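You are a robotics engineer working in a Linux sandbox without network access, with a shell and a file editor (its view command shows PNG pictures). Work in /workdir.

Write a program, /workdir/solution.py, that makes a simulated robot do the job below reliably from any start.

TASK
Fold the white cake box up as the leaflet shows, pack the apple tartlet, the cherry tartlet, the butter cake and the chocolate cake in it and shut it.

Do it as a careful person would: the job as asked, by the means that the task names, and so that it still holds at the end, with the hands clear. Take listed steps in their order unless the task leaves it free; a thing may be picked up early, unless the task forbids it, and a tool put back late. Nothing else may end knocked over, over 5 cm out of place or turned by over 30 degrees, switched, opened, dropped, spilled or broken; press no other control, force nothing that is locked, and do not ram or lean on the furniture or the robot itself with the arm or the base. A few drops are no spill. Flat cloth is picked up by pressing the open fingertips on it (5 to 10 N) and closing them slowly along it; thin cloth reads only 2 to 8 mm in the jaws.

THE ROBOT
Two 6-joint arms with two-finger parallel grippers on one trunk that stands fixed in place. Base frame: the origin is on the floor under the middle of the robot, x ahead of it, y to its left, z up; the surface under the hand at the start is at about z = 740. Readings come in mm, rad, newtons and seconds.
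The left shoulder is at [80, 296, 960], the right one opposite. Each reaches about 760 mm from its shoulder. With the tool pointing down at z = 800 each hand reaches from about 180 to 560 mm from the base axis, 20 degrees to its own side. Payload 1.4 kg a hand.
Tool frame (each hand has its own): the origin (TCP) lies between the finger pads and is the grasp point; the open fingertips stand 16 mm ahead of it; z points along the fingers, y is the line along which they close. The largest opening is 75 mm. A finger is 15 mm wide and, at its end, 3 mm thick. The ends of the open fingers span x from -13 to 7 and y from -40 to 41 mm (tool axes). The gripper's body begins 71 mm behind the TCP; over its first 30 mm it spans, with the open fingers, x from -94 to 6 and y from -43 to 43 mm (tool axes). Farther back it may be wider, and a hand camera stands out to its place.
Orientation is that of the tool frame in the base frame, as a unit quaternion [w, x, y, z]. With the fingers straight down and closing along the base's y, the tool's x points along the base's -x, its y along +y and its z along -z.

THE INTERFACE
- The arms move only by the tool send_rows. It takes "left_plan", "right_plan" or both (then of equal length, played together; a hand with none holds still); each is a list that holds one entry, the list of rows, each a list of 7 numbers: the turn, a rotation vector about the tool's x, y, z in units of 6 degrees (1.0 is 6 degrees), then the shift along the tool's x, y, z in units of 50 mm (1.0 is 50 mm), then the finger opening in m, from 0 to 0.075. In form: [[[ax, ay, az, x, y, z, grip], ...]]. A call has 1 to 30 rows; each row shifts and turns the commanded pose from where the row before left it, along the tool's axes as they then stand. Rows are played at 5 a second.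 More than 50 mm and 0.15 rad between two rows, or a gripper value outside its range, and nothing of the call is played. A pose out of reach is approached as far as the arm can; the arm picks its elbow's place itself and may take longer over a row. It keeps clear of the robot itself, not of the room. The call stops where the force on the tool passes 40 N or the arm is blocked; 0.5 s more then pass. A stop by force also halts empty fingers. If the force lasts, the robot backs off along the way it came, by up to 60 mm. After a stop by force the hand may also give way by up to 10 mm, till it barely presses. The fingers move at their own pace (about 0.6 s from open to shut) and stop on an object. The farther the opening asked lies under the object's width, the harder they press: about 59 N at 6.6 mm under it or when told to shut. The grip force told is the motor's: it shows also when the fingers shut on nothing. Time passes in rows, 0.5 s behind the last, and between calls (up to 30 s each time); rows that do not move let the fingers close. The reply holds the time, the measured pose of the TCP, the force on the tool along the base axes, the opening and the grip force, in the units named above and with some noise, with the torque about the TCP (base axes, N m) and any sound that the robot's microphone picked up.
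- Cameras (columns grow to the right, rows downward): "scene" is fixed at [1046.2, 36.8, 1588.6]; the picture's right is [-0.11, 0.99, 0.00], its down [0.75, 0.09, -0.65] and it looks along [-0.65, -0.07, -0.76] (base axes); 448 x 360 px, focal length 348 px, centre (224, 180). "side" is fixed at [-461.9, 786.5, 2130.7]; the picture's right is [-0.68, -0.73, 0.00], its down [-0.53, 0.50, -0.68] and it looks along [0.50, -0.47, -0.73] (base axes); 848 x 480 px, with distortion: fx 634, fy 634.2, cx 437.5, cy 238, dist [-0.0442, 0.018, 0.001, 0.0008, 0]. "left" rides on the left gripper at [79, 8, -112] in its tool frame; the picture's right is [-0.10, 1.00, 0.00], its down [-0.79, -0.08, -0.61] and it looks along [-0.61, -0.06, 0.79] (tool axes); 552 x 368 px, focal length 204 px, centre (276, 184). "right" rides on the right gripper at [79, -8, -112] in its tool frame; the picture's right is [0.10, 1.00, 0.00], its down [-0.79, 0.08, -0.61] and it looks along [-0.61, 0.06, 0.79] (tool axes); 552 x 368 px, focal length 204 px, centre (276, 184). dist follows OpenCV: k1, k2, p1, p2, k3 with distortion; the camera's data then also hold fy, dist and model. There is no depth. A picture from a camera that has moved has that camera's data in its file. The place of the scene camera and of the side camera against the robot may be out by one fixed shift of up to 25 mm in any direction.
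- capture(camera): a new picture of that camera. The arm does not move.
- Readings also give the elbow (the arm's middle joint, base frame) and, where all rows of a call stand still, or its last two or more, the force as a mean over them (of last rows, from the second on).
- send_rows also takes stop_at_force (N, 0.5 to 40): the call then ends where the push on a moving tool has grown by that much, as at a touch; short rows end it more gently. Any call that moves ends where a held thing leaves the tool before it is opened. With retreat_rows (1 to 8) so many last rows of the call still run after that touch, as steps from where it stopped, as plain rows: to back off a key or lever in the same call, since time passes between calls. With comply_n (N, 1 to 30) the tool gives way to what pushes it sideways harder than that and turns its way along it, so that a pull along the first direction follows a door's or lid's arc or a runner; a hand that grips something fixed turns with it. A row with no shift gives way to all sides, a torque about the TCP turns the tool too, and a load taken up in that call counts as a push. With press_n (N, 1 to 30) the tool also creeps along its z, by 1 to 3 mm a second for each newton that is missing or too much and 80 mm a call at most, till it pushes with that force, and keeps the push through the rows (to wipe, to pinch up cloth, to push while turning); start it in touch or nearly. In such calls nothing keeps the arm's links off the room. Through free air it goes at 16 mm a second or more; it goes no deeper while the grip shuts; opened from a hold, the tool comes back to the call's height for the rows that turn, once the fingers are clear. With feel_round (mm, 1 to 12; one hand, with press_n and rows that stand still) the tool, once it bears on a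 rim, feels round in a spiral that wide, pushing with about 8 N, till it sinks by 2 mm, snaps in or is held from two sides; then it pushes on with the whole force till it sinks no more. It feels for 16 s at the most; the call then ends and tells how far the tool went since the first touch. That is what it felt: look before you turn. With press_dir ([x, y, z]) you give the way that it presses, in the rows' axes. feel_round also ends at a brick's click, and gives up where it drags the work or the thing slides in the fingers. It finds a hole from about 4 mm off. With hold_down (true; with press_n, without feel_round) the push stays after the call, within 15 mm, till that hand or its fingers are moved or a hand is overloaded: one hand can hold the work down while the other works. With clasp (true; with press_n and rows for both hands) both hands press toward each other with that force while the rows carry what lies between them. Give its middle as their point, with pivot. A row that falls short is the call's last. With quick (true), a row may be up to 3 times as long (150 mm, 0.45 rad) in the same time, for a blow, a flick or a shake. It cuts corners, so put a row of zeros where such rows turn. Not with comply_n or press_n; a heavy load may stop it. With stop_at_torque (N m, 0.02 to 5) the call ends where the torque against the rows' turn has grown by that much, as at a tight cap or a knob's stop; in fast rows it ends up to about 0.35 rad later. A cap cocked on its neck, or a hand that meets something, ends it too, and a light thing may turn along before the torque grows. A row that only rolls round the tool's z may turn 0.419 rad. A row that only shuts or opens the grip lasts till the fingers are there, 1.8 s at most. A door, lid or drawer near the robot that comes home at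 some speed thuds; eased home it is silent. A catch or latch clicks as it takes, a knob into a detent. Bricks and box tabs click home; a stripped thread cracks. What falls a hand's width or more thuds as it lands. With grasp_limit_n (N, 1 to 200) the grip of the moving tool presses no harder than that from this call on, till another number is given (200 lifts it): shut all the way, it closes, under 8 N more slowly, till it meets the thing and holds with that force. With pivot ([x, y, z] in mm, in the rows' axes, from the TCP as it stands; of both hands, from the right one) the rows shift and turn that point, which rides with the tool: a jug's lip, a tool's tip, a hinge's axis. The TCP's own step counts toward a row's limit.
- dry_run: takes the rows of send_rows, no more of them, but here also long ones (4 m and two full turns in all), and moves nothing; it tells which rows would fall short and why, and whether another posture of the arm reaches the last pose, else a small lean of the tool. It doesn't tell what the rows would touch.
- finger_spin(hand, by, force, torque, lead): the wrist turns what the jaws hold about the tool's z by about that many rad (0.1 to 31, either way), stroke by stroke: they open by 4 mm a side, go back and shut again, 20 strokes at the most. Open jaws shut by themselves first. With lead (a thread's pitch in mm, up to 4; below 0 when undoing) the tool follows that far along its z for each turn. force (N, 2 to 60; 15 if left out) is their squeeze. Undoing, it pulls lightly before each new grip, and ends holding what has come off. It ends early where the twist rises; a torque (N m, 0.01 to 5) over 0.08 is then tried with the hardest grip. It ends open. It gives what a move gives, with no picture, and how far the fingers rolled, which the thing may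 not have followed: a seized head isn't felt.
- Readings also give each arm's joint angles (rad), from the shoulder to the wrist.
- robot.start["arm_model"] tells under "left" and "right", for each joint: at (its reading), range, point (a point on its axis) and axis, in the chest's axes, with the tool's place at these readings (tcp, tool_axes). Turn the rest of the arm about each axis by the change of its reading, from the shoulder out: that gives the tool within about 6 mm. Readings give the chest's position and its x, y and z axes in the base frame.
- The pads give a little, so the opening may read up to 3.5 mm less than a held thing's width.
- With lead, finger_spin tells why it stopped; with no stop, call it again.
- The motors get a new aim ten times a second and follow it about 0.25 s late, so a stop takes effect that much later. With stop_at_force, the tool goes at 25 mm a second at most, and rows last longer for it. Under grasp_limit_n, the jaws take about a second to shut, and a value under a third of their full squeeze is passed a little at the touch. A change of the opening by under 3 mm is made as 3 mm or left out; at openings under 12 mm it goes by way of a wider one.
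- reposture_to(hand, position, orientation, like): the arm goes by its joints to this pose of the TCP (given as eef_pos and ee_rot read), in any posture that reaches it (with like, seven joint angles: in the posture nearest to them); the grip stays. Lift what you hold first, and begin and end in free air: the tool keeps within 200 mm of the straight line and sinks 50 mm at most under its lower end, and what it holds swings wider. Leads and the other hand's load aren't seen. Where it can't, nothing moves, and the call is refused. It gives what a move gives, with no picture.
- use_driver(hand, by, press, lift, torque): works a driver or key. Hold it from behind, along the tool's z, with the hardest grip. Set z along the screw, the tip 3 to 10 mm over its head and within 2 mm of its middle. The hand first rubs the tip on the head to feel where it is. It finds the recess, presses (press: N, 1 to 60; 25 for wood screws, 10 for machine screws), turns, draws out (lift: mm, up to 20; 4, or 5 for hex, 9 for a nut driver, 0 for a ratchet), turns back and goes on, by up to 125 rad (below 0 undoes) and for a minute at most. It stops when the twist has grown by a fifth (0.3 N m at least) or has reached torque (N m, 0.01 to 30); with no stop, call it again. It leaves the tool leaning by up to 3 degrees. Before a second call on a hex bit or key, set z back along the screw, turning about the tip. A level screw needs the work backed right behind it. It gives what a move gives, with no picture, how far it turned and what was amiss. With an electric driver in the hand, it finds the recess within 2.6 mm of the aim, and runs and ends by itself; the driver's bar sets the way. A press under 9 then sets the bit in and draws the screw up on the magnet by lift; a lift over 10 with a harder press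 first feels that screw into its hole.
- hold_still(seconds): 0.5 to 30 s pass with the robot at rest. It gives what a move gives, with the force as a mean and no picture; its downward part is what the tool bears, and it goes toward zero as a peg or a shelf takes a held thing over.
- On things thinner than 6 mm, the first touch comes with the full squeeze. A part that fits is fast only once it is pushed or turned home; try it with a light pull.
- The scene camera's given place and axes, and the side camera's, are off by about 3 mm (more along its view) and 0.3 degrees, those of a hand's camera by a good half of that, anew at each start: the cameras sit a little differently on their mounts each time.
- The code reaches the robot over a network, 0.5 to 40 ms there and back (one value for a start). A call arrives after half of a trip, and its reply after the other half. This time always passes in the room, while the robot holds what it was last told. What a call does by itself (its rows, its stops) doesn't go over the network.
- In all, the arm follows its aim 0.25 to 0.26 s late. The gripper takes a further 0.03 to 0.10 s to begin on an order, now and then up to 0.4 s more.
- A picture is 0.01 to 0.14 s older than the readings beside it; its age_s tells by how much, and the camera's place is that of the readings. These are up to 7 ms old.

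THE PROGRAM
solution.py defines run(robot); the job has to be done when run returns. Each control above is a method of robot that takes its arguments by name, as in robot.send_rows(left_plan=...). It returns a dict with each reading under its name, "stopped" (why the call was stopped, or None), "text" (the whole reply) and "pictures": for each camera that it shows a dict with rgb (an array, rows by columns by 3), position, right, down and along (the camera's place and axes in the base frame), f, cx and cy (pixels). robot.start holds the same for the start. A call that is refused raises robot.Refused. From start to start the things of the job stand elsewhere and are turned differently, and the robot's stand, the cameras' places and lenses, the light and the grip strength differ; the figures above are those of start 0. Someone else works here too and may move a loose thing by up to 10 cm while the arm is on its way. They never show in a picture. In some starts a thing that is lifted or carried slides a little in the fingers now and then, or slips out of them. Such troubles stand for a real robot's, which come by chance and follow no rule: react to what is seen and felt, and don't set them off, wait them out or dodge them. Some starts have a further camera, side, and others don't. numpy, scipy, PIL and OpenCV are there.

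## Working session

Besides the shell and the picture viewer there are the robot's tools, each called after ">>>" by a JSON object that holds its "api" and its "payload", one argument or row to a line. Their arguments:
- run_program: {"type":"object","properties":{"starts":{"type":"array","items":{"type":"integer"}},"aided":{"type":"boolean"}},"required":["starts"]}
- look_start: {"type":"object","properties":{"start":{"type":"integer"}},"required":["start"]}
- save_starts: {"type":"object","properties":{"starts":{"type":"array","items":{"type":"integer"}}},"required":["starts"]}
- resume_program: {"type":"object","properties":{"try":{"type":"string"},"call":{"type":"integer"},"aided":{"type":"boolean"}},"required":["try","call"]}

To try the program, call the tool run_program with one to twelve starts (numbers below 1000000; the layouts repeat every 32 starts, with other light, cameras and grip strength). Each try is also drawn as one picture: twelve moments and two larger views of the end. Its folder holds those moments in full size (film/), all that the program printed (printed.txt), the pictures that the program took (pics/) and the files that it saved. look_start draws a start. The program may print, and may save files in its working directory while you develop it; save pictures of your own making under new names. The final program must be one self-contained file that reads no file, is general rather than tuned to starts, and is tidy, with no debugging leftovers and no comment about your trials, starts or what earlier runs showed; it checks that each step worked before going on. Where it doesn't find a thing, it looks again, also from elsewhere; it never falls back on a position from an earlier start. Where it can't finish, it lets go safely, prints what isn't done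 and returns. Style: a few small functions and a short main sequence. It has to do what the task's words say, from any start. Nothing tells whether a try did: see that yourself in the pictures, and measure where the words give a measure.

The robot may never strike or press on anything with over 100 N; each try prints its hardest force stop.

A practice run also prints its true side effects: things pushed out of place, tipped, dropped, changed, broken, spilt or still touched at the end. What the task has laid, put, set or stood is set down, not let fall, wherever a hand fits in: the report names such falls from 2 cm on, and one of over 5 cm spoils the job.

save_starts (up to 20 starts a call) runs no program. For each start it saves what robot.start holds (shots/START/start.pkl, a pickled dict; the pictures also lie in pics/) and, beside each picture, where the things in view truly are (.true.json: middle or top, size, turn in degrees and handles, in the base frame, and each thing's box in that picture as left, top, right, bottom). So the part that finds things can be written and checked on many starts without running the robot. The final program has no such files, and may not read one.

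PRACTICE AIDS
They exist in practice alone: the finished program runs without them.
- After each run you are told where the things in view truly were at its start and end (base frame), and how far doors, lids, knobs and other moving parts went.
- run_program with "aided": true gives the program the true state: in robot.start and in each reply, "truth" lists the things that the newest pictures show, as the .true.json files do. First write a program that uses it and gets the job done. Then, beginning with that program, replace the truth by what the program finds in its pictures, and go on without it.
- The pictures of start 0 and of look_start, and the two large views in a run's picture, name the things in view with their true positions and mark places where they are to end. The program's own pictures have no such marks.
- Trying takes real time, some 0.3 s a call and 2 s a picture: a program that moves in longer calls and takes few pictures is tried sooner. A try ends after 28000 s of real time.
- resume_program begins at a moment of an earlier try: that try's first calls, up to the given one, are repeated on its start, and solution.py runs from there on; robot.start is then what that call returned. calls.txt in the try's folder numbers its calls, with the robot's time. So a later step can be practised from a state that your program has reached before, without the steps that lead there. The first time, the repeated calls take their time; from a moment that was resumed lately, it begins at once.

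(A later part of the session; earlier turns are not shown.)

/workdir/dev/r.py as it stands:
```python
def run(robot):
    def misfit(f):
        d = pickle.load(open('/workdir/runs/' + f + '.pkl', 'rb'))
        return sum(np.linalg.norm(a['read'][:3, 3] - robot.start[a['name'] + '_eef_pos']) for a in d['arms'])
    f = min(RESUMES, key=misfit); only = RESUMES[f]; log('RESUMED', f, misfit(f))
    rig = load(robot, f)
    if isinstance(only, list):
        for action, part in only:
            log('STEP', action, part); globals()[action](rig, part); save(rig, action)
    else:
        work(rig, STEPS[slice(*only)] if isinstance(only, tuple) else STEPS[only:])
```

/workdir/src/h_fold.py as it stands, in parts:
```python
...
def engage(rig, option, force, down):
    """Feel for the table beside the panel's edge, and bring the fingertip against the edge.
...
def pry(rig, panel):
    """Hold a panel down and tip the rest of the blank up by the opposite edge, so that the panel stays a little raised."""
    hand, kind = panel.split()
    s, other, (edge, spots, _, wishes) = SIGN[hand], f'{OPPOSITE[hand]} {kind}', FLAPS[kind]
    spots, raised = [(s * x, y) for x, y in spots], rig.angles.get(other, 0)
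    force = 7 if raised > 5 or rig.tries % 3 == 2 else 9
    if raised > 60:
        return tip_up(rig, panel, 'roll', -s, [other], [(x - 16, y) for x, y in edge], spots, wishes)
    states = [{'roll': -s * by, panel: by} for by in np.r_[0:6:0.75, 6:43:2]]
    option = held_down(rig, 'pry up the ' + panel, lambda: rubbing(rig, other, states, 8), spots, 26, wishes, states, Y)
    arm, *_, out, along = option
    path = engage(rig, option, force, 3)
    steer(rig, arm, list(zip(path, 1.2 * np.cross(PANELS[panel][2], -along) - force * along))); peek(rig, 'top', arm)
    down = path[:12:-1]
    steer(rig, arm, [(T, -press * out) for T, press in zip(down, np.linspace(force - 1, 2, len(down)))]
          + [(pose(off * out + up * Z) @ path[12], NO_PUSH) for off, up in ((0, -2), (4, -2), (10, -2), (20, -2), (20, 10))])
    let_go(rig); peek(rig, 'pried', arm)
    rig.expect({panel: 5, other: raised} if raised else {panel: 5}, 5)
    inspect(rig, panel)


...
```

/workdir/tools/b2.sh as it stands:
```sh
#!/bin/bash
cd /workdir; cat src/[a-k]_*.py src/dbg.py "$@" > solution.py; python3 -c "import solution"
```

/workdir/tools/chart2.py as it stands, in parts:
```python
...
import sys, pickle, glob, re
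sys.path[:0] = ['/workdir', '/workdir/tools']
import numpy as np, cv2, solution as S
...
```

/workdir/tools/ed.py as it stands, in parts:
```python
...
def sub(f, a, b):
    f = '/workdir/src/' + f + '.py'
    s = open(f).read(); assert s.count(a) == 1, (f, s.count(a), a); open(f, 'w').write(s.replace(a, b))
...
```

```bash
cd /workdir; cat tools/r.sh tools/strip.py
```

```text
#!/bin/bash
# r.sh "{'059_start885/538': 16, '059_start1059/085': (1, 4)}"
cd /workdir; echo "RESUMES = $1" > /tmp/res.py; tools/b2.sh /tmp/res.py dev/r.py
"""strip.py [-log] : build the final solution.py from src without debugging statements (-log keeps log/record/save, drops only peeks)."""
import ast, glob, re, sys
text = '\n\n\n'.join(open(f).read().strip('\n') for f in sorted(glob.glob('/workdir/src/[a-k]_*.py'))) + '\n'
CALLS = {'log', 'peek', 'save', 'record', 'note_views', 'note_cake'}
ATTRS = {'force', 'stats', 'pic', 'truth', 'last'}
def debug(n):
    return (isinstance(n, ast.Expr) and isinstance(n.value, ast.Call) and getattr(n.value.func, 'id', '') in CALLS
            or isinstance(n, ast.Assign) and getattr(n.targets[0], 'attr', '') in ATTRS)
lines = text.split('\n')
for n in sorted(filter(debug, ast.walk(ast.parse(text))), key=lambda n: (-n.lineno, -n.col_offset)):
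    assert n.lineno == n.end_lineno
    l = lines[n.lineno - 1].encode(); before, after = l[:n.col_offset].decode(), l[n.end_col_offset:].decode()
    if before.strip(): lines[n.lineno - 1] = before.rstrip('; ') + after
    elif after.strip(): lines[n.lineno - 1] = before + after.lstrip('; ')
    else: del lines[n.lineno - 1]
text = re.sub(r'\n{4,}', '\n\n\n', '\n'.join(lines))
open(sys.argv[1] if sys.argv[1:] else '/workdir/solution.py', 'w').write(text)
```

```bash
cd /workdir && python3 - <<'E'
import sys; sys.path.insert(0,'/workdir/tools')
from ed import *
sub('h_fold',"    path = engage(rig, option, force, 3)\n","    path = engage(rig, option, force, 0.6 * force)\n")
E
tools/r.sh "{'097_start5155/023': (0, 2), '097_start5164/024': (0, 2), '097_start5200/024': (0, 2), '097_start5146/289': (10, 14)}"; cat src/c_arm.py; cat tools/prys.py | head -50
```

```text
def finger_balls():
    balls = []
    for h, thick in ((1, 2.2), (8, 3.7), (16, 5.4), (25, 7.3), (35, 9.5), (47, 15), (60, 23), (72, 28)):
        for x in np.linspace(6 - thick / 2, min(-4 - h, 30 - 1.6 * h) + thick / 2, 2 + h // 14):
            balls += [(x, s * thick / 2, 16 - h, thick / 2) for s in (1, -1)]
    return np.array(balls)


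FINGERS = finger_balls()
HAND = np.array([(79, 0, -112, 24), (42, 0, -115, 12), (12, 0, -115, 12), (-44, -38, -125, 27), (-44, 38, -125, 27), (-44, 0, -140, 34)]
                + [(x, y, -82, 17) for x in (-78, -44, -10) for y in (-28, 0, 28)], float)
JAWS = np.array([(x, s * y, z, 12) for s in (1, -1) for x, y, z in ((-86, 52, -56), (-45, 52, -42), (-4, 56, -52), (-5, 44, 8))], float)
# The links' balls: how far along the link from its joint, how far out from it, radius.
LINKS = {3: np.array([(70, 0, 34), (60, 70, 34), (83, 72, 34), (0, 0, 48)]),
         2: np.array([(213, 11, 39), (156, 27, 33), (100, 35, 38), (28, 44, 79)]),
         1: np.array([(along, 0, 42) for along in (200, 150, 100, 50, 0)])}
NO_LOAD = np.zeros((0, 4))
STAND = [block(np.eye(4), (-90, -430, 790), (165, 430, 851)), block(np.eye(4), (-120, -80, 0), (60, 80, 1600))]


class Arm:
    """One arm: its kinematics, how far it truly is from its readings, and the rows that steer it."""

    # The unknown errors: joint offsets, sag per N m, play of the wrist, gain of two joints, base pose,
    # camera mount, and what is left over at a single picture.
    SPREAD = np.r_[1, 1.5, 1.5, 2.5, 2.5, 4, 0.07, 0.1, 0.3, 0.4, 0.3, 1.0, 0.5, 4, 4, 4, 0.6, 1, 0.3, np.repeat([1.7, 0.2, 0.9, 0.2], 3)]
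    TYPICAL = np.r_[np.zeros(6), 0.03, 0.05, 0.5, 0.5, 0.25, np.zeros(20)]
    STIFFNESS = np.array([80, 80, 80, 10, 10, 10])
    MASS = np.array([0, 1.5, 1.0, 0.47, 0.37, 0.55])
    FRICTION = np.radians([0.18, 0.7, 0.5, 0.33, 0.38, 0.42])
    DROOP = np.radians([0, 0.3, -0.3, 0, 0, 0])

    def __init__(self, start, name):
        model = start['arm_model'][name]
        self.name = name
        self.used = [i for i, a in enumerate(model['axis']) if np.any(a)]
        chest = pose(start['chest position'], square(start['chest axes']).T)
        self.at, self.range, point, axis = (np.array(model[k], float)[self.used] for k in ('at', 'range', 'point', 'axis'))
        self.point, self.axis = apply(chest, point), np.array([chest[:3, :3] @ unit(a) for a in axis])
        self.point[4] = self.point[5] + self.axis[5] * (self.axis[5] @ (self.point[4] - self.point[5]))
        self.tool = chest @ pose(model['tcp'], square(model['tool_axes']).T)
        self.twist = np.array([np.r_[np.c_[np.cross(EYE, a), np.cross(p, a)], np.zeros((1, 4))] for p, a in zip(self.point, self.axis)])
        self.shells = {joint: np.c_[self.point[joint] + link[:, :2] @ [along, np.cross(along, self.axis[joint])], link[:, 2]]
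                       for joint, link in LINKS.items() for along in [unit(self.point[joint + 1] - self.point[joint])]}
        self.errors, self.white = self.TYPICAL.copy(), np.zeros(3)
        self.hear(start)
        self.rebase()
        self.grip, self.load = self.width, NO_LOAD

    def links(self, q):
        """How each link has moved from where the model has it."""
        return list(itertools.accumulate(np.moveaxis(screwed(self.twist, q - self.at), -3, 0), np.matmul))

    def chain(self, q):
        """The tool's pose as it is read."""
        return self.links(q)[5] @ self.tool

    def solve(self, T):
        """The joint angles for a pose, not checked against their ranges."""
        (across, bend, roll), hats = self.axis[[1, 4, 5]], self.twist[:, :3, :3]
        out, M = hats[1] @ Z, T @ inv(self.tool)
        flat = lambda v: v @ out + 1j * v[..., 2]
        wrist = M[..., :3, :] @ np.r_[self.point[4], 1] - self.point[0]
        yaw = np.arctan2(wrist @ across, wrist @ out) * self.axis[0, 2]
        back = screwed(hats[0], -yaw)
        R = back @ M[..., :3, :3]
        tilt = (np.arccos(roll @ across) - np.arccos(np.clip(R @ roll @ across, -1, 1))) * np.sign(hats[4] @ roll @ across)
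        pitch = np.angle(flat(screwed(hats[4], tilt) @ roll) / flat(R @ roll))
        rest = screwed(hats[4], -tilt) @ screwed(hats[1], -pitch) @ R @ bend
        spin = np.arctan2(rest @ hats[4].T @ roll, rest @ bend)
        shoulder, upper, fore, last = flat(np.diff(self.point[:5], axis=0))
        reach = flat((back @ wrist[..., None])[..., 0]) - shoulder - last * np.exp(-1j * pitch)
        cosine = (abs(reach) ** 2 - abs(upper) ** 2 - abs(fore) ** 2) / (2 * abs(upper * fore))
        fold = np.arccos(np.clip(cosine, -1, 1)) + np.angle(fore / upper)
        lift = np.angle((upper + fore * np.exp(-1j * fold)) / reach)
        return np.angle(np.exp(1j * (self.at + np.stack([yaw, lift, fold, pitch - lift - fold, tilt, spin], -1))))

    def slack(self, q):
        """Degrees left to the nearest joint limit.
        A stretched elbow counts as one, since the readings of pose and force go astray there."""
        return np.degrees(np.minimum(np.minimum(q - self.range[:, 0], self.range[:, 1] - q).min(-1), 0.6 * (q[..., 2] - 0.6)))

    def levers(self, q, masses, way):
        """The torque on each joint, in N m, of forces along one direction.
        Each link bears one, given as its point (x, y, z, 1) times its size."""
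        links = np.stack(self.links(q), -3)
        beyond = np.flip(np.cumsum(np.flip(links @ masses[..., None], -3), -3), -3)
        R, local = links[..., :3, :3], beyond[..., :3, :] - links[..., :3, 3:] * beyond[..., 3:, :]
        speeds = self.twist[:, :3, :3] @ (np.swapaxes(R, -1, -2) @ local) + self.twist[:, :3, 3:] * beyond[..., 3:, :]
        return ((R @ speeds)[..., 0] @ np.asarray(way)[..., None])[..., 0] / 1000

    def bend(self, q, x):
        """How far the joints truly are from their readings q, given the errors x."""
        middles = np.r_[(self.point[:-1] + self.point[1:]) / 2, [apply(self.tool, [-40, 0, -100])]]
        load = self.levers(q, self.MASS[:, None] * np.c_[middles, np.ones(6)], -9.81 * Z)
        d = x[:6] + np.r_[0, x[6:10], 0] * load + np.r_[x[11], 0, 0, 0, x[12], 0] * (q - [0.5, 0, 0, 0, 1.57, 0])
        d[..., 3] += x[10] * np.tanh(load[..., 3] / 0.05)
        return np.radians(d)

    def base(self, x):
        return nudge(pose(self.point[0]), x[13:19]) @ pose(-self.point[0])

    def true(self, q=None, x=None):
        """Where the tool truly is at the readings q."""
        q, x = self.q if q is None else q, self.errors if x is None else x
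        return nudge(self.base(x) @ self.chain(q + self.bend(q, x)), x[25:31])

    def joints(self, T):
        """The readings at which the tool truly is at T."""
        x = self.errors
        real = self.solve(inv(self.base(x)) @ T @ inv(nudge(np.eye(4), x[25:31])))
        return real - self.bend(real, x)

    def balls(self, q, width, T=None):
        """As balls: the fingers with their load, the hand, the links, and all with the room that the robot keeps for open fingers."""
        T, links = self.true(q) if T is None else T, self.links(q)
        fingers = np.r_[FINGERS + np.outer(np.sign(FINGERS[:, 1]), [0, width / 2, 0, 0]), self.load]
        hand, rest = moved(T, HAND), np.concatenate([moved(links[joint], shell) for joint, shell in self.shells.items()], -2)
        return moved(T, fingers), hand, rest, np.concatenate([moved(T, JAWS), hand, rest], -2)

    def leaning(self, place, lean, yaw, way=0):
        """The orientation for fingers at a place, turned by yaw, that lean toward the arm's base or by way beside it."""
        away = np.degrees(np.arctan2(*(place - self.point[0])[1::-1]))
        return turn(turn(Z, away + way) @ Y, -lean) @ turn(Z, away + yaw) @ DOWN

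    def hear(self, reply):
        w, *v = reply[self.name + '_ee_rot']
        self.read = pose(reply[self.name + '_eef_pos'], rot(2 * np.arctan2(np.linalg.norm(v), w) * unit(v)))
        self.q = (np.array(reply[self.name + '_joint angles'])[self.used] + self.solve(self.read)) / 2
        self.width = reply[self.name + '_width']
        self.force = np.array(reply[self.name + '_force'])

    def rebase(self):
        self.sent, self.aim, self.beyond, self.lead = self.read, self.q, self.q, np.zeros(6)

    def settle(self):
        """In free air: if the joints are not where they were sent, work out again what the robot was last told."""
        astray = np.any(np.abs(self.q - self.aim) > 2 * self.FRICTION + 0.006)
        if astray:
            self.sent = self.chain(self.q + self.lead * self.FRICTION - self.DROOP)
        return astray

    def give(self, q, push):
        """How far the joints must be sent beyond q for the tips to push as asked."""
        return self.levers(q, np.outer(np.arange(6) == 5, [*apply(self.tool, TIP), 1]), push) / self.STIFFNESS

    def lag(self, way):
        """The push along a direction that the tips lack to reach their aim."""
        give = self.give(self.q, way)
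        return (give * self.STIFFNESS) @ (self.aim - self.q) / (give ** 2 @ self.STIFFNESS)

    def strength(self, q, way):
        """The hardest push along a direction for which the robot does not yet take the arm for blocked."""
        give = self.give(q, way)
        change = self.chain(q + give) - self.chain(q)
        return np.min([0.17 / np.abs(give).max(-1), 135 / np.linalg.norm(change[..., 3], axis=-1),
                       0.4 / np.linalg.norm(change[..., :3], axis=(-1, -2))], 0)

    def row(self, q, grip, push):
        """The row that takes the joints to q. It leads them by what friction holds back and by the push."""
        q = np.clip(q, *self.range.T)
        self.lead = np.clip(self.lead + (q - self.aim) / 0.006, -1, 1)
        self.aim, self.beyond, self.grip = q, q + self.give(q, push), grip
        d = gap(self.sent, self.chain(np.clip(self.beyond + self.lead * self.FRICTION - self.DROOP, *self.range.T)))
        d /= max(1, np.linalg.norm(d[:3]) / 49, np.linalg.norm(d[3:]) / 8.5)
        self.sent = nudge(self.sent, d)
        return [*map(float, d[3:] / 6), *map(float, d[:3] / 50), float(np.clip(grip, 0, 75) / 1000)]


import sys, glob, re
rows = []
for d in sorted(g for n in sys.argv[1:] for g in glob.glob(f'/workdir/runs/{n}_*')):
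    L = open(d + '/log.txt').read().splitlines()
    for k, l in enumerate(L):
        if m := re.match(r"plan pry up the (\w+) (\w+) \('(\w+)', (?:np.float64\()?([\d.]+)", l):
            blk = L[k:k + 14]
            e, t = (next((x for x in blk if f' {w} off' in x), None) for w in ('edge', 'top'))
            if not e or not t: continue
            v = lambda x, key: [float(a) for a in re.search(key + r' \[([^\]]*)\]', x)[1].split()]
            tilt = v(t, r'\|')[4] if '| [' in t else -1
            rows.append((m[2], m[4], m[1][0] + m[3][0], d.split('start')[1], next(x.split()[1] for x in blk if 'felt' in x), v(e, 'off'), v(e, ' F'), tilt))
import collections
by = collections.defaultdict(list)
for r in rows: by[r[0], r[1]].append(r)
for key, rs in sorted(by.items()):
    print(key, len(rs), 'slipped', sum(r[-1] < 25 for r in rs), [(r[3], r[2], r[4], r[5][2], abs(r[6][0]), r[-1]) for r in rs if r[-1] < 25])
import numpy as np
for ok in (True, False):
    a = np.array([(float(r[4]), abs(r[5][0]), r[5][2], abs(r[6][0]), r[6][2]) for r in rows if (r[-1] >= 25) == ok and abs(r[5][0]) < 12])
    print(ok, len(a), a.mean(0).round(1), a.std(0).round(1))
```

>>> {"api": "resume_program", "payload": {
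  "try": "097_start5200",
  "call": 24,
  "aided": true
}}

```text
start 5200: the program ran to its end; ended at 154 s after 40 calls; force stops 0; side effects: none; picture: runs/103_start5200/film.png
truly, at the start (base frame, mm): white cake box middle [411.0, -59.0, 741.0], turned -57.0 degrees; apple tartlet middle [329.0, 325.0, 757.0], turned -151.0 degrees; white cake box inside top [412.0, -58.0, 743.0], turned -57.0 degrees; cherry tartlet middle [371.0, 250.0, 757.0], turned -111.0 degrees; butter cake middle [403.0, -383.0, 757.0], turned 173.0 degrees; chocolate cake middle [317.0, -388.0, 757.0], turned -147.0 degrees; white cake box left side middle [350.0, 33.0, 741.0], turned to 0.0 degrees (shut 90.0, open 0.0); white cake box left back ear middle [432.0, 86.0, 741.0], turned to 0.0 degrees (shut 90.0, open 0.0); white cake box left front ear middle [267.0, -22.0, 741.0], turned to -0.0 degrees (shut 90.0, open 0.0); tartlet board middle [350.0, 287.0, 744.0], turned -151.0 degrees; white cake box inner wall middle [284.0, -142.0, 741.0], turned to 0.0 degrees (shut 90.0, open 0.0); white cake box wall top middle [307.0, -127.0, 741.0], turned to -0.0 degrees (shut 90.0, open 0.0); white cake box front wall middle [329.0, -112.0, 741.0], turned to -0.0 degrees (shut 90.0, open 0.0); white cake box left lid wing middle [518.0, 131.0, 741.0], turned to 0.0 degrees (shut 90.0, open 0.0); white cake box right front ear middle [387.0, -206.0, 741.0], turned to -0.0 degrees (shut 90.0, open 0.0); white cake box back wall middle [493.0, -5.0, 741.0], turned to -0.0 degrees (shut 90.0, open 0.0)
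truly, at the end (base frame, mm): white cake box middle [409.0, -59.0, 742.0], turned -57.0 degrees; apple tartlet middle [329.0, 325.0, 757.0], turned -151.0 degrees; white cake box inside top [410.0, -58.0, 743.0], turned -57.0 degrees; cherry tartlet middle [371.0, 250.0, 757.0], turned -111.0 degrees; butter cake middle [403.0, -383.0, 757.0], turned 173.0 degrees; chocolate cake middle [317.0, -388.0, 757.0], turned -147.0 degrees; cake board middle [360.0, -385.0, 744.0], turned 93.0 degrees; tartlet board middle [350.0, 287.0, 744.0], turned -151.0 degrees; white cake box right front ear middle [384.0, -205.0, 748.0], turned to 0.0 degrees (shut 90.0, open 0.0); white cake box inner wall middle [282.0, -141.0, 743.0], turned to -0.0 degrees (shut 90.0, open 0.0); white cake box wall top middle [304.0, -127.0, 742.0], turned to -0.0 degrees (shut 90.0, open 0.0); white cake box front wall middle [327.0, -112.0, 742.0], turned to 0.8 degrees (shut 90.0, open 0.0); white cake box right side middle [468.0, -150.0, 748.0], turned to 15.0 degrees (shut 90.0, open 0.0); white cake box left back ear middle [430.0, 86.0, 746.0], turned to 0.5 degrees (shut 90.0, open 0.0); leaflet middle [671.0, -405.0, 873.0], turned -95.0 degrees; white cake box left lid wing middle [516.0, 130.0, 742.0], turned to 1.4 degrees (shut 90.0, open 0.0)
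truly, parts that move: white cake box left side turns from 90 (shut) to 0 (open) degrees: 0 at the start, 0 to 34.1 on the way, 10.5 at the end; white cake box left back ear turns from 90 (shut) to 0 (open) degrees: 0 at the start, 0 to 0.5 on the way, 0.5 at the end; white cake box left front ear turns from 90 (shut) to 0 (open) degrees: -0 at the start, -0 to -0 on the way, 0 at the end; white cake box inner wall turns from 90 (shut) to 0 (open) degrees: 0 at the start, 0 to 0 on the way, -0 at the end; white cake box wall top turns from 90 (shut) to 0 (open) degrees: -0 at the start, -0 to -0 on the way, -0 at the end; white cake box front wall turns from 90 (shut) to 0 (open) degrees: -0 at the start, -0 to 2.7 on the way, 0.8 at the end; white cake box left lid wing turns from 90 (shut) to 0 (open) degrees: 0 at the start, 0 to 3.8 on the way, 1.4 at the end; white cake box right front ear turns from 90 (shut) to 0 (open) degrees: -0 at the start, -0 to 0.1 on the way, 0 at the end
```

```bash
cd /workdir && grep -n -E "plan|edge off|top off|felt|Trouble|step" runs/103_start5200/log.txt | cut -c1-220
```

```text
4:plan pry up the right side ('left', 0.0) ('right', np.float64(1.0))
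7:   felt -2.1
8: 34 edge off [ 4.6 -2.4  2.2] [-0.7 -1.3 -0.1] F [-8.8 -1.2  5.1] w 45.4 3.4 oF [-0.2  2.4 22.2] | [411. -60. 742. -57.   0.] 
9: 36 top off [ 0.7 -2.5 -6.7] [-1.  -0.  -0.2] F [-9.4  0.9  3. ] w 45.4 3.2 oF [ 0.3  1.6 23. ] | [421. -76. 795. -57.  38.] bac=11.5 fro=2.7 ls=7.0 rs=38.0
15:plan pry up the left side ('right', 0.0) ('left', np.float64(4.3))
18:   felt -7.4
19: 53 edge off [-7.2 -1.7  1.1] [-0.2  1.2 -0.4] F [ 6.5 -0.2  4.3] w 45.8 3.1 oF [ 0.8 -0.2 24.4] | [411. -60. 741. -57.   0.] rs=8.9
20: 55 top off [-5.1 -1.3 -8.4] [-1.   1.4 -0. ] F [ 4.1 -0.8  0.1] w 45.4 2.2 oF [-1.1 -0.2 25.2] | [402. -47. 791. -57.  34.] bac=10.0 fro=2.2 ls=34.1 lw=3.8 rs=35.9
```

>>> {"api": "resume_program", "payload": {
  "try": "097_start5155",
  "call": 23,
  "aided": true
}}

```text
start 5155: the program ran to its end; ended at 146 s after 38 calls; force stops 0; side effects: none; picture: runs/104_start5155/film.png
truly, at the start (base frame, mm): white cake box middle [408.0, -87.0, 741.0], turned -67.0 degrees; apple tartlet middle [370.0, 294.0, 757.0], turned 154.0 degrees; white cake box inside top [409.0, -86.0, 743.0], turned -67.0 degrees; cherry tartlet middle [333.0, 216.0, 757.0], turned -166.0 degrees; butter cake middle [507.0, -286.0, 757.0], turned -68.0 degrees; chocolate cake middle [554.0, -359.0, 757.0], turned -28.0 degrees; white cake box left side middle [365.0, 15.0, 741.0], turned to 0.0 degrees (shut 90.0, open 0.0); tartlet board middle [352.0, 255.0, 744.0], turned 154.0 degrees; white cake box left front ear middle [273.0, -24.0, 741.0], turned to -0.0 degrees (shut 90.0, open 0.0); white cake box left back ear middle [455.0, 52.0, 741.0], turned to 0.0 degrees (shut 90.0, open 0.0); white cake box left lid wing middle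 [548.0, 79.0, 741.0], turned to 0.0 degrees (shut 90.0, open 0.0); white cake box front wall middle [318.0, -125.0, 741.0], turned to -0.0 degrees (shut 90.0, open 0.0); white cake box back wall middle [498.0, -49.0, 741.0], turned to -0.0 degrees (shut 90.0, open 0.0); white cake box wall top middle [293.0, -135.0, 741.0], turned to -0.0 degrees (shut 90.0, open 0.0); white cake box inner wall middle [268.0, -145.0, 741.0], turned to 0.0 degrees (shut 90.0, open 0.0); white cake box lid middle [583.0, -14.0, 741.0], turned to 0.0 degrees (shut 90.0, open 0.0)
truly, at the end (base frame, mm): white cake box middle [405.0, -86.0, 742.0], turned -67.0 degrees; apple tartlet middle [370.0, 294.0, 757.0], turned 154.0 degrees; white cake box inside top [406.0, -85.0, 743.0], turned -67.0 degrees; cherry tartlet middle [333.0, 216.0, 757.0], turned -166.0 degrees; butter cake middle [507.0, -286.0, 757.0], turned -68.0 degrees; chocolate cake middle [554.0, -359.0, 757.0], turned -28.0 degrees; tartlet board middle [352.0, 255.0, 744.0], turned 154.0 degrees; white cake box right front ear middle [354.0, -224.0, 750.0], turned to -0.0 degrees (shut 90.0, open 0.0); white cake box inner wall middle [265.0, -144.0, 743.0], turned to -0.0 degrees (shut 90.0, open 0.0); white cake box wall top middle [290.0, -134.0, 742.0], turned to -0.0 degrees (shut 90.0, open 0.0); white cake box right side middle [447.0, -186.0, 750.0], turned to 19.9 degrees (shut 90.0, open 0.0); cake board middle [531.0, -323.0, 744.0], turned -148.0 degrees; white cake box front wall middle [315.0, -123.0, 742.0], turned to 0.8 degrees (shut 90.0, open 0.0); white cake box right back ear middle [536.0, -149.0, 750.0], turned to 0.4 degrees (shut 90.0, open 0.0); white cake box left front ear middle [271.0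, -23.0, 746.0], turned to 0.1 degrees (shut 90.0, open 0.0); white cake box left back ear middle [453.0, 53.0, 746.0], turned to 0.3 degrees (shut 90.0, open 0.0)
truly, parts that move: white cake box left side turns from 90 (shut) to 0 (open) degrees: 0 at the start, 0 to 34.4 on the way, 10.5 at the end; white cake box left front ear turns from 90 (shut) to 0 (open) degrees: -0 at the start, -0 to 0.1 on the way, 0.1 at the end; white cake box left back ear turns from 90 (shut) to 0 (open) degrees: 0 at the start, 0 to 0.3 on the way, 0.3 at the end; white cake box left lid wing turns from 90 (shut) to 0 (open) degrees: 0 at the start, 0 to 0 on the way, -0 at the end; white cake box front wall turns from 90 (shut) to 0 (open) degrees: -0 at the start, -0 to 3.8 on the way, 0.8 at the end; white cake box back wall turns from 90 (shut) to 0 (open) degrees: -0 at the start, -0 to 11.4 on the way, 0 at the end; white cake box wall top turns from 90 (shut) to 0 (open) degrees: -0 at the start, -0 to -0 on the way, -0 at the end; white cake box inner wall turns from 90 (shut) to 0 (open) degrees: 0 at the start, 0 to 0 on the way, -0 at the end
```

>>> {"api": "resume_program", "payload": {
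  "try": "097_start5164",
  "call": 24,
  "aided": true
}}

```text
start 5164: the program ran to its end; ended at 160 s after 42 calls; force stops 0; side effects: none; picture: runs/105_start5164/film.png
truly, at the start (base frame, mm): white cake box middle [447.0, -102.0, 741.0], turned -57.0 degrees; apple tartlet middle [442.0, 166.0, 757.0], turned 64.0 degrees; white cake box inside top [449.0, -101.0, 743.0], turned -57.0 degrees; cherry tartlet middle [365.0, 204.0, 757.0], turned 104.0 degrees; butter cake middle [332.0, -412.0, 757.0], turned -16.0 degrees; chocolate cake middle [418.0, -421.0, 757.0], turned 24.0 degrees; white cake box left front ear middle [304.0, -64.0, 741.0], turned to -0.0 degrees (shut 90.0, open 0.0); white cake box left side middle [387.0, -9.0, 741.0], turned to 0.0 degrees (shut 90.0, open 0.0); cake board middle [375.0, -416.0, 744.0], turned -96.0 degrees; white cake box left back ear middle [469.0, 44.0, 741.0], turned to 0.0 degrees (shut 90.0, open 0.0); white cake box front wall middle [365.0, -155.0, 741.0], turned to -0.0 degrees (shut 90.0, open 0.0); tartlet board middle [403.0, 185.0, 744.0], turned 64.0 degrees; white cake box wall top middle [343.0, -169.0, 741.0], turned to -0.0 degrees (shut 90.0, open 0.0); white cake box inner wall middle [321.0, -184.0, 741.0], turned to 0.0 degrees (shut 90.0, open 0.0); white cake box back wall middle [529.0, -48.0, 741.0], turned to -0.0 degrees (shut 90.0, open 0.0); white cake box left lid wing middle [555.0, 87.0, 741.0], turned to 0.0 degrees (shut 90.0, open 0.0)
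truly, at the end (base frame, mm): white cake box middle [442.0, -101.0, 742.0], turned -59.0 degrees; apple tartlet middle [442.0, 166.0, 757.0], turned 64.0 degrees; white cake box inside top [444.0, -100.0, 743.0], turned -59.0 degrees; cherry tartlet middle [365.0, 204.0, 757.0], turned 104.0 degrees; butter cake middle [332.0, -412.0, 757.0], turned -16.0 degrees; chocolate cake middle [418.0, -421.0, 757.0], turned 24.0 degrees; cake board middle [375.0, -416.0, 744.0], turned -96.0 degrees; white cake box right front ear middle [413.0, -246.0, 749.0], turned to 0.0 degrees (shut 90.0, open 0.0); white cake box inner wall middle [313.0, -179.0, 743.0], turned to -0.0 degrees (shut 90.0, open 0.0); tartlet board middle [403.0, 185.0, 744.0], turned 64.0 degrees; white cake box wall top middle [335.0, -165.0, 742.0], turned to -0.0 degrees (shut 90.0, open 0.0); white cake box front wall middle [358.0, -151.0, 742.0], turned to 0.8 degrees (shut 90.0, open 0.0); white cake box right side middle [498.0, -194.0, 749.0], turned to 19.1 degrees (shut 90.0, open 0.0); white cake box left front ear middle [300.0, -59.0, 746.0], turned to 0.3 degrees (shut 90.0, open 0.0); white cake box left back ear middle [469.0, 43.0, 746.0], turned to 0.0 degrees (shut 90.0, open 0.0)
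truly, parts that move: white cake box left front ear turns from 90 (shut) to 0 (open) degrees: -0 at the start, -0 to 0.3 on the way, 0.3 at the end; white cake box left side turns from 90 (shut) to 0 (open) degrees: 0 at the start, 0 to 33.7 on the way, 10.5 at the end; white cake box left back ear turns from 90 (shut) to 0 (open) degrees: 0 at the start, 0 to 0 on the way, 0 at the end; white cake box front wall turns from 90 (shut) to 0 (open) degrees: -0 at the start, -0 to 3.6 on the way, 0.8 at the end; white cake box wall top turns from 90 (shut) to 0 (open) degrees: -0 at the start, -0 to -0 on the way, -0 at the end; white cake box inner wall turns from 90 (shut) to 0 (open) degrees: 0 at the start, 0 to 0 on the way, -0 at the end; white cake box back wall turns from 90 (shut) to 0 (open) degrees: -0 at the start, -0.1 to 11 on the way, -0.1 at the end; white cake box left lid wing turns from 90 (shut) to 0 (open) degrees: 0 at the start, 0 to 0 on the way, -0 at the end
```

```bash
cd /workdir; for r in 104_start5155 105_start5164; do echo $r; grep -n -E "plan|edge off|top off|felt|Trouble|step" runs/$r/log.txt | cut -c1-220; done; grep -n "engage(rig, option, force" src/h_fold.py
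```

```text
104_start5155
4:plan pry up the right side ('left', 0.0) ('right', np.float64(1.0))
7:   felt -1.2
8: 33 edge off [ 3.2 -2.9  1.9] [-0.6 -1.   0.1] F [-10.9  -1.2   6. ] w 45.8 3.7 oF [-0.7  2.3 24.4] | [408. -88. 742. -67.   0.] 
9: 35 top off [-3.  -3.3 -8.2] [-1.2  0.7  0.2] F [-9.8 -0.9  2.7] w 45.6 3.1 oF [ 1.1  0.8 25. ] | [ 415. -105.  795.  -67.   38.] bac=11.4 fro=3.8 ls=7.2 rs=37.6
15:plan pry up the left side ('right', 0.0) ('left', np.float64(4.6))
18:   felt -3.4
19: 51 edge off [-2.3 -1.1  1.1] [-0.1  0.7 -0.7] F [6.5 1.2 4.7] w 46.2 3.3 oF [ 0.7 -0.1 21.7] | [408. -88. 741. -67.   0.] rs=11.9
20: 53 top off [-4.3 -2.6 -8.4] [-1.   0.7  0. ] F [ 3.8 -2.9  0.2] w 45.8 1.6 oF [-0.9  0.8 23.4] | [401. -73. 791. -68.  35.] bac=10.1 fro=2.8 ls=34.4 rs=42.8
105_start5164
4:plan pry up the right side ('left', 0.0) ('right', np.float64(1.0))
7:   felt -2.8
8: 34 edge off [ 3.1 -3.   2.8] [-0.7 -1.1 -0.8] F [-10.1   0.4   3.6] w 45.6 3.4 oF [-0.4  1.1 25.7] | [ 448. -102.  742.  -57.    0.] 
9: 36 top off [ -4.   -3.5 -10.3] [-1.1  1.2 -0.2] F [-8.5 -0.5  1.5] w 45.4 3.4 oF [ 0.4 -0.9 26.1] | [ 457. -117.  793.  -57.   37.] bac=11.0 fro=3.6 ls=7.8 rs=36.6
15:plan pry up the left side ('right', 2.0) ('left', np.float64(6.2))
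18:   felt -0.9
19: 54 edge off [-2.4 -0.2  1.4] [ 0.3  0.8 -0.2] F [ 6.1 -0.3  3.3] w 45.6 2.4 oF [ 1.3  0.1 21.9] | [ 446. -101.  742.  -57.    0.] rs=11.6
20: 56 top off [ -3.   -1.  -11.4] [-0.9  1.1 -0.2] F [ 5.2 -0.6  0.8] w 45.2 2.1 oF [-0.1 -0.3 22.4] | [437. -89. 790. -58.  34.] bac=9.8 fro=2.5 ls=33.7 rs=41.8
37:def engage(rig, option, force, down):
62:    path = engage(rig, option, force, 0.6 * force)
```

```bash
cd /workdir && cp -r src dev/src_ctx25a && python3 tools/strip.py && md5sum solution.py && wc -l solution.py && awk '{ if (length($0) > 140) print FILENAME": "FNR": "length($0) }' solution.py; grep -n -E "peek|log\(|truth|save\(|open\(|pickle|record" solution.py; python3 -m pyflakes solution.py 2>/dev/null; diff dev/final_v1.py solution.py | wc -l; sed -n 1,230p solution.py
```

```text
5a6aa825ee39ea73ed2efa0200ee0214  solution.py
1863 solution.py
solution.py: 1411: 142
402:    return np.log((rgb[..., 2] + 8) / (rgb[..., 0] + 8))
470:            even = np.ptp(np.log(sample(self.rgb, across) + 8), axis=1).max(1) < 0.2
501:            light = np.log(self.at(self.rgb, grid - depth * Z) + 12)
133
"""Fold a flat cake box up, pack four cakes in it and shut it.

The box is a model of panels and creases that is laid over the pictures of the hands' cameras. That tells where it is,
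how its creases stand, and how far the arms are from their readings. Each step of the leaflet picks, among many ways to
do it, one that both arms can reach, moves the box if there is none, and is measured before the next one begins.
"""
import collections
import contextlib
import functools
import itertools
import re

import cv2
import numpy as np
from scipy.sparse.csgraph import dijkstra
from scipy.spatial import KDTree
from scipy.spatial.distance import cdist

# Lengths are in mm, angles in degrees (joints: rad), forces in N. Poses are 4 x 4 matrices;
# the arm's kinematics and the distances also take stacks of them.
TABLE = 740.0
X, Y, Z = EYE = np.eye(3)
DOWN = np.diag([-1.0, 1, -1])
TIP = np.array([1.0, 0, 16])


class Trouble(Exception):
    """A step did not work out."""


def rot(v):
    return cv2.Rodrigues(np.asarray(v, float))[0]


def rotvec(R):
    return cv2.Rodrigues(np.ascontiguousarray(R))[0].ravel()


def turn(axis, degrees):
    return rot(np.radians(degrees) * np.asarray(axis, float))


def pose(p, R=EYE):
    T = np.eye(4)
    T[:3, :3], T[:3, 3] = R, p
    return T


def on_table(x, y, yaw=0):
    return pose([x, y, TABLE], turn(Z, yaw))


def swing(point, axis, degrees):
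    """The motion that turns about an axis through a point."""
    R = turn(axis, degrees)
    return pose((EYE - R) @ point, R)


def inv(T):
    return pose(-T[:3, :3].T @ T[:3, 3], T[:3, :3].T)


def apply(T, points):
    return np.asarray(points) @ T[:3, :3].T + T[:3, 3]


def nudge(T, v):
    return T @ pose(v[:3], rot(np.radians(v[3:6])))


def gap(A, B):
    """The nudge that takes pose A to pose B."""
    D = inv(A) @ B
    return np.r_[D[:3, 3], np.degrees(rotvec(D[:3, :3]))]


def line(A, B, step=15.0, angle=5.0):
    d = gap(A, B)
    n = int(max(np.linalg.norm(d[:3]) / step, np.linalg.norm(d[3:]) / angle)) + 1
    return [nudge(A, d * (k + 1) / n) for k in range(n)]


def square(M):
    u, _, vt = np.linalg.svd(np.array(M, float))
    return u @ vt


def unit(v):
    return np.asarray(v, float) / np.linalg.norm(v)


def wrap(degrees):
    return (degrees + 180) % 360 - 180


def tool_at(place, R, tip=TIP):
    """The tool's pose with orientation R and its point tip at the place given."""
    return pose(np.asarray(place, float) - R @ tip, R)


def backed(T, by):
    return T @ pose([0, 0, -by])


def block(T, low, high):
    """An obstacle: the cuboid between two corners in the frame T."""
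    low, high = np.array(low, float), np.array(high, float)
    return np.c_[inv(T @ pose((low + high) / 2))[:3], (high - low) / 2]


def dots(points):
    """Points as balls (x, y, z, radius) of no size."""
    return np.c_[points, np.zeros(len(points))]


def moved(T, balls):
    """Balls taken along by a pose."""
    return balls @ np.swapaxes(T * np.c_[np.ones((4, 3)), [0, 0, 0, 1]], -1, -2) + T[..., None, :, 3] * [1, 1, 1, 0]


def room(balls, blocks):
    """Least distance between balls and blocks."""
    blocks, balls = np.float32(blocks).reshape(-1, 3, 5), np.float32(balls)
    x, y, z = (np.abs(balls[..., :3] @ blocks[:, k, :3].T + blocks[:, k, 3]) - blocks[:, k, 4] for k in range(3))
    deep = np.maximum(np.maximum(x, y), z)
    far = np.sqrt(sum(np.maximum(d, 0) ** 2 for d in (x, y, z))) + np.minimum(deep, 0)
    return (far - balls[..., 3:]).min((-1, -2), initial=1e3)


def apart(balls, others):
    """Least distance between two sets of balls."""
    far = cdist(balls[..., :3].reshape(-1, 3), others[:, :3]) - others[:, 3]
    return (far.min(1, initial=1e3).reshape(balls.shape[:-1]) - balls[..., 3]).min(-1)


def screwed(twist, angles):
    """The turns by these angles (rad) about the axis of a twist matrix."""
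    angles = np.asarray(angles)[..., None, None]
    return np.eye(twist.shape[-1]) + np.sin(angles) * twist + (1 - np.cos(angles)) * (twist @ twist)


# The blank in its own frame: origin under the middle of the floor, x to the right side, y to the lid.
def mirrored(half):
    return half + [(-x, y) for x, y in half[::-1]]


def blank():
    """Each panel's parent, a point and the axis of its crease, and its outline."""
    panels = {
        'floor': (None, None, None, mirrored([(86.5, -74), (86.5, 74)])),
        'front': ('floor', -74 * Y, -X, mirrored([(86.5, -121), (86.5, -74)])),
        'top': ('front', -121 * Y, -X, mirrored([(83.5, -128), (83.5, -121)])),
        'inner': ('top', -128 * Y, -X, mirrored([(30, -171.5), (31, -174.5), (64, -174.5), (65, -171.5), (81.3, -171.5), (83.7, -128)])),
        'back': ('floor', 74 * Y, X, mirrored([(86.5, 74), (86.5, 120.7)])),
        'lid': ('back', 120.7 * Y, X, mirrored([(83, 120.7), (83, 259)])),
        'flap': ('lid', 259 * Y, X, mirrored([(77.5, 259), (66, 297.5)])),
    }
    for hand, s in SIGN.items():
        side = hand + ' side'
        for name, parent, point, axis, outline in (
            (side, 'floor', s * 86.5 * X, -s * Y, [(86.5, -70.7), (134, -70.7), (134, 70.7), (86.5, 70.7)]),
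            (hand + ' front ear', side, -70.7 * Y, -X, [(88.5, -129.5), (122, -129.5), (132, -111), (132, -70.7), (88.5, -70.7)]),
            (hand + ' back ear', side, 70.7 * Y, X, [(89, 70.7), (132, 70.7), (132, 105), (122, 124), (89, 124)]),
            (hand + ' wing', 'lid', s * 82 * X, -s * Y, [(82, 124.5), (98, 133.5), (111, 150), (121.5, 170), (121.5, 237), (82, 252)]),
        ):
            panels[name] = parent, point, axis, [(s * x, y) for x, y in outline][::s]
    return panels


SIGN = {'right': 1, 'left': -1}
OPPOSITE = {'right': 'left', 'left': 'right'}
PANELS = blank()
SIDES, WINGS = ([f'{hand} {kind}' for hand in SIGN] for kind in ('side', 'wing'))
SLOTS = [[(s * 47.5 + a, -67 + b) for a, b in ((-18.3, -2.2), (-18.3, 2.2), (18.3, 2.2), (18.3, -2.2))] for s in (1, -1)]
SKIN = 1.5
MOVES = 'dx', 'dy', 'lift', 'spin', 'roll', 'pitch'


def panel_poses(box, state):
    """A state holds the creases' angles, and how the floor is moved from its place:
    dx, dy, lift, spin, roll (right end up), pitch (back end up)."""
    dx, dy, lift, spin, roll, pitch = (state.get(key, 0) for key in MOVES)
    tipped = swing(-86.5 * np.sign(roll) * X, -Y, roll) @ swing(-74 * np.sign(pitch) * Y, X, pitch)
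    poses = {'floor': box @ pose([dx, dy, lift + SKIN], turn(Z, spin)) @ tipped}
    for name, (parent, point, axis, _) in PANELS.items():
        if parent:
            poses[name] = poses[parent] @ swing(point, axis, state.get(name, 0))
    return poses


def sweep(*stops, step=5.0):
    """The states on the way through the stops; each stop names only what changes."""
    states = [stops[0]]
    for stop in stops[1:]:
        last = states[-1]
        change = {key: stop[key] - last.get(key, 0) for key in stop}
        n = int(max(abs(by) / (3 if key in MOVES[:3] else 1) for key, by in change.items()) / step) + 1
        states += [{**last, **{key: stop[key] - by * (n - 1 - k) / n for key, by in change.items()}} for k in range(n)]
    return states


def bricks():
    """The panels as blocks in the flat blank. A wing tapers, so it takes three."""
    for name, (*_, outline) in PANELS.items():
        s = np.sign(outline[0][0])
        tapering = [[(s * 82, a), (s * x, b)] for x, a, b in ((94, 127, 250), (107, 138, 245), (121.5, 160, 240))]
        for corners in tapering if 'wing' in name else [outline]:
            yield name, block(np.eye(4), [*np.min(corners, 0), -SKIN], [*np.max(corners, 0), SKIN])


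BRICK_NAMES, BRICKS = (np.array(column) for column in zip(*bricks()))


def panel_blocks(box, angles):
    poses = {name: inv(T) for name, T in panel_poses(box, angles).items()}
    return np.dstack([BRICKS[:, :, :4] @ [poses[name] for name in BRICK_NAMES], BRICKS[:, :, 4]])


def finger_balls():
    balls = []
    for h, thick in ((1, 2.2), (8, 3.7), (16, 5.4), (25, 7.3), (35, 9.5), (47, 15), (60, 23), (72, 28)):
        for x in np.linspace(6 - thick / 2, min(-4 - h, 30 - 1.6 * h) + thick / 2, 2 + h // 14):
            balls += [(x, s * thick / 2, 16 - h, thick / 2) for s in (1, -1)]
    return np.array(balls)


FINGERS = finger_balls()
HAND = np.array([(79, 0, -112, 24), (42, 0, -115, 12), (12, 0, -115, 12), (-44, -38, -125, 27), (-44, 38, -125, 27), (-44, 0, -140, 34)]
                + [(x, y, -82, 17) for x in (-78, -44, -10) for y in (-28, 0, 28)], float)
JAWS = np.array([(x, s * y, z, 12) for s in (1, -1) for x, y, z in ((-86, 52, -56), (-45, 52, -42), (-4, 56, -52), (-5, 44, 8))], float)
```

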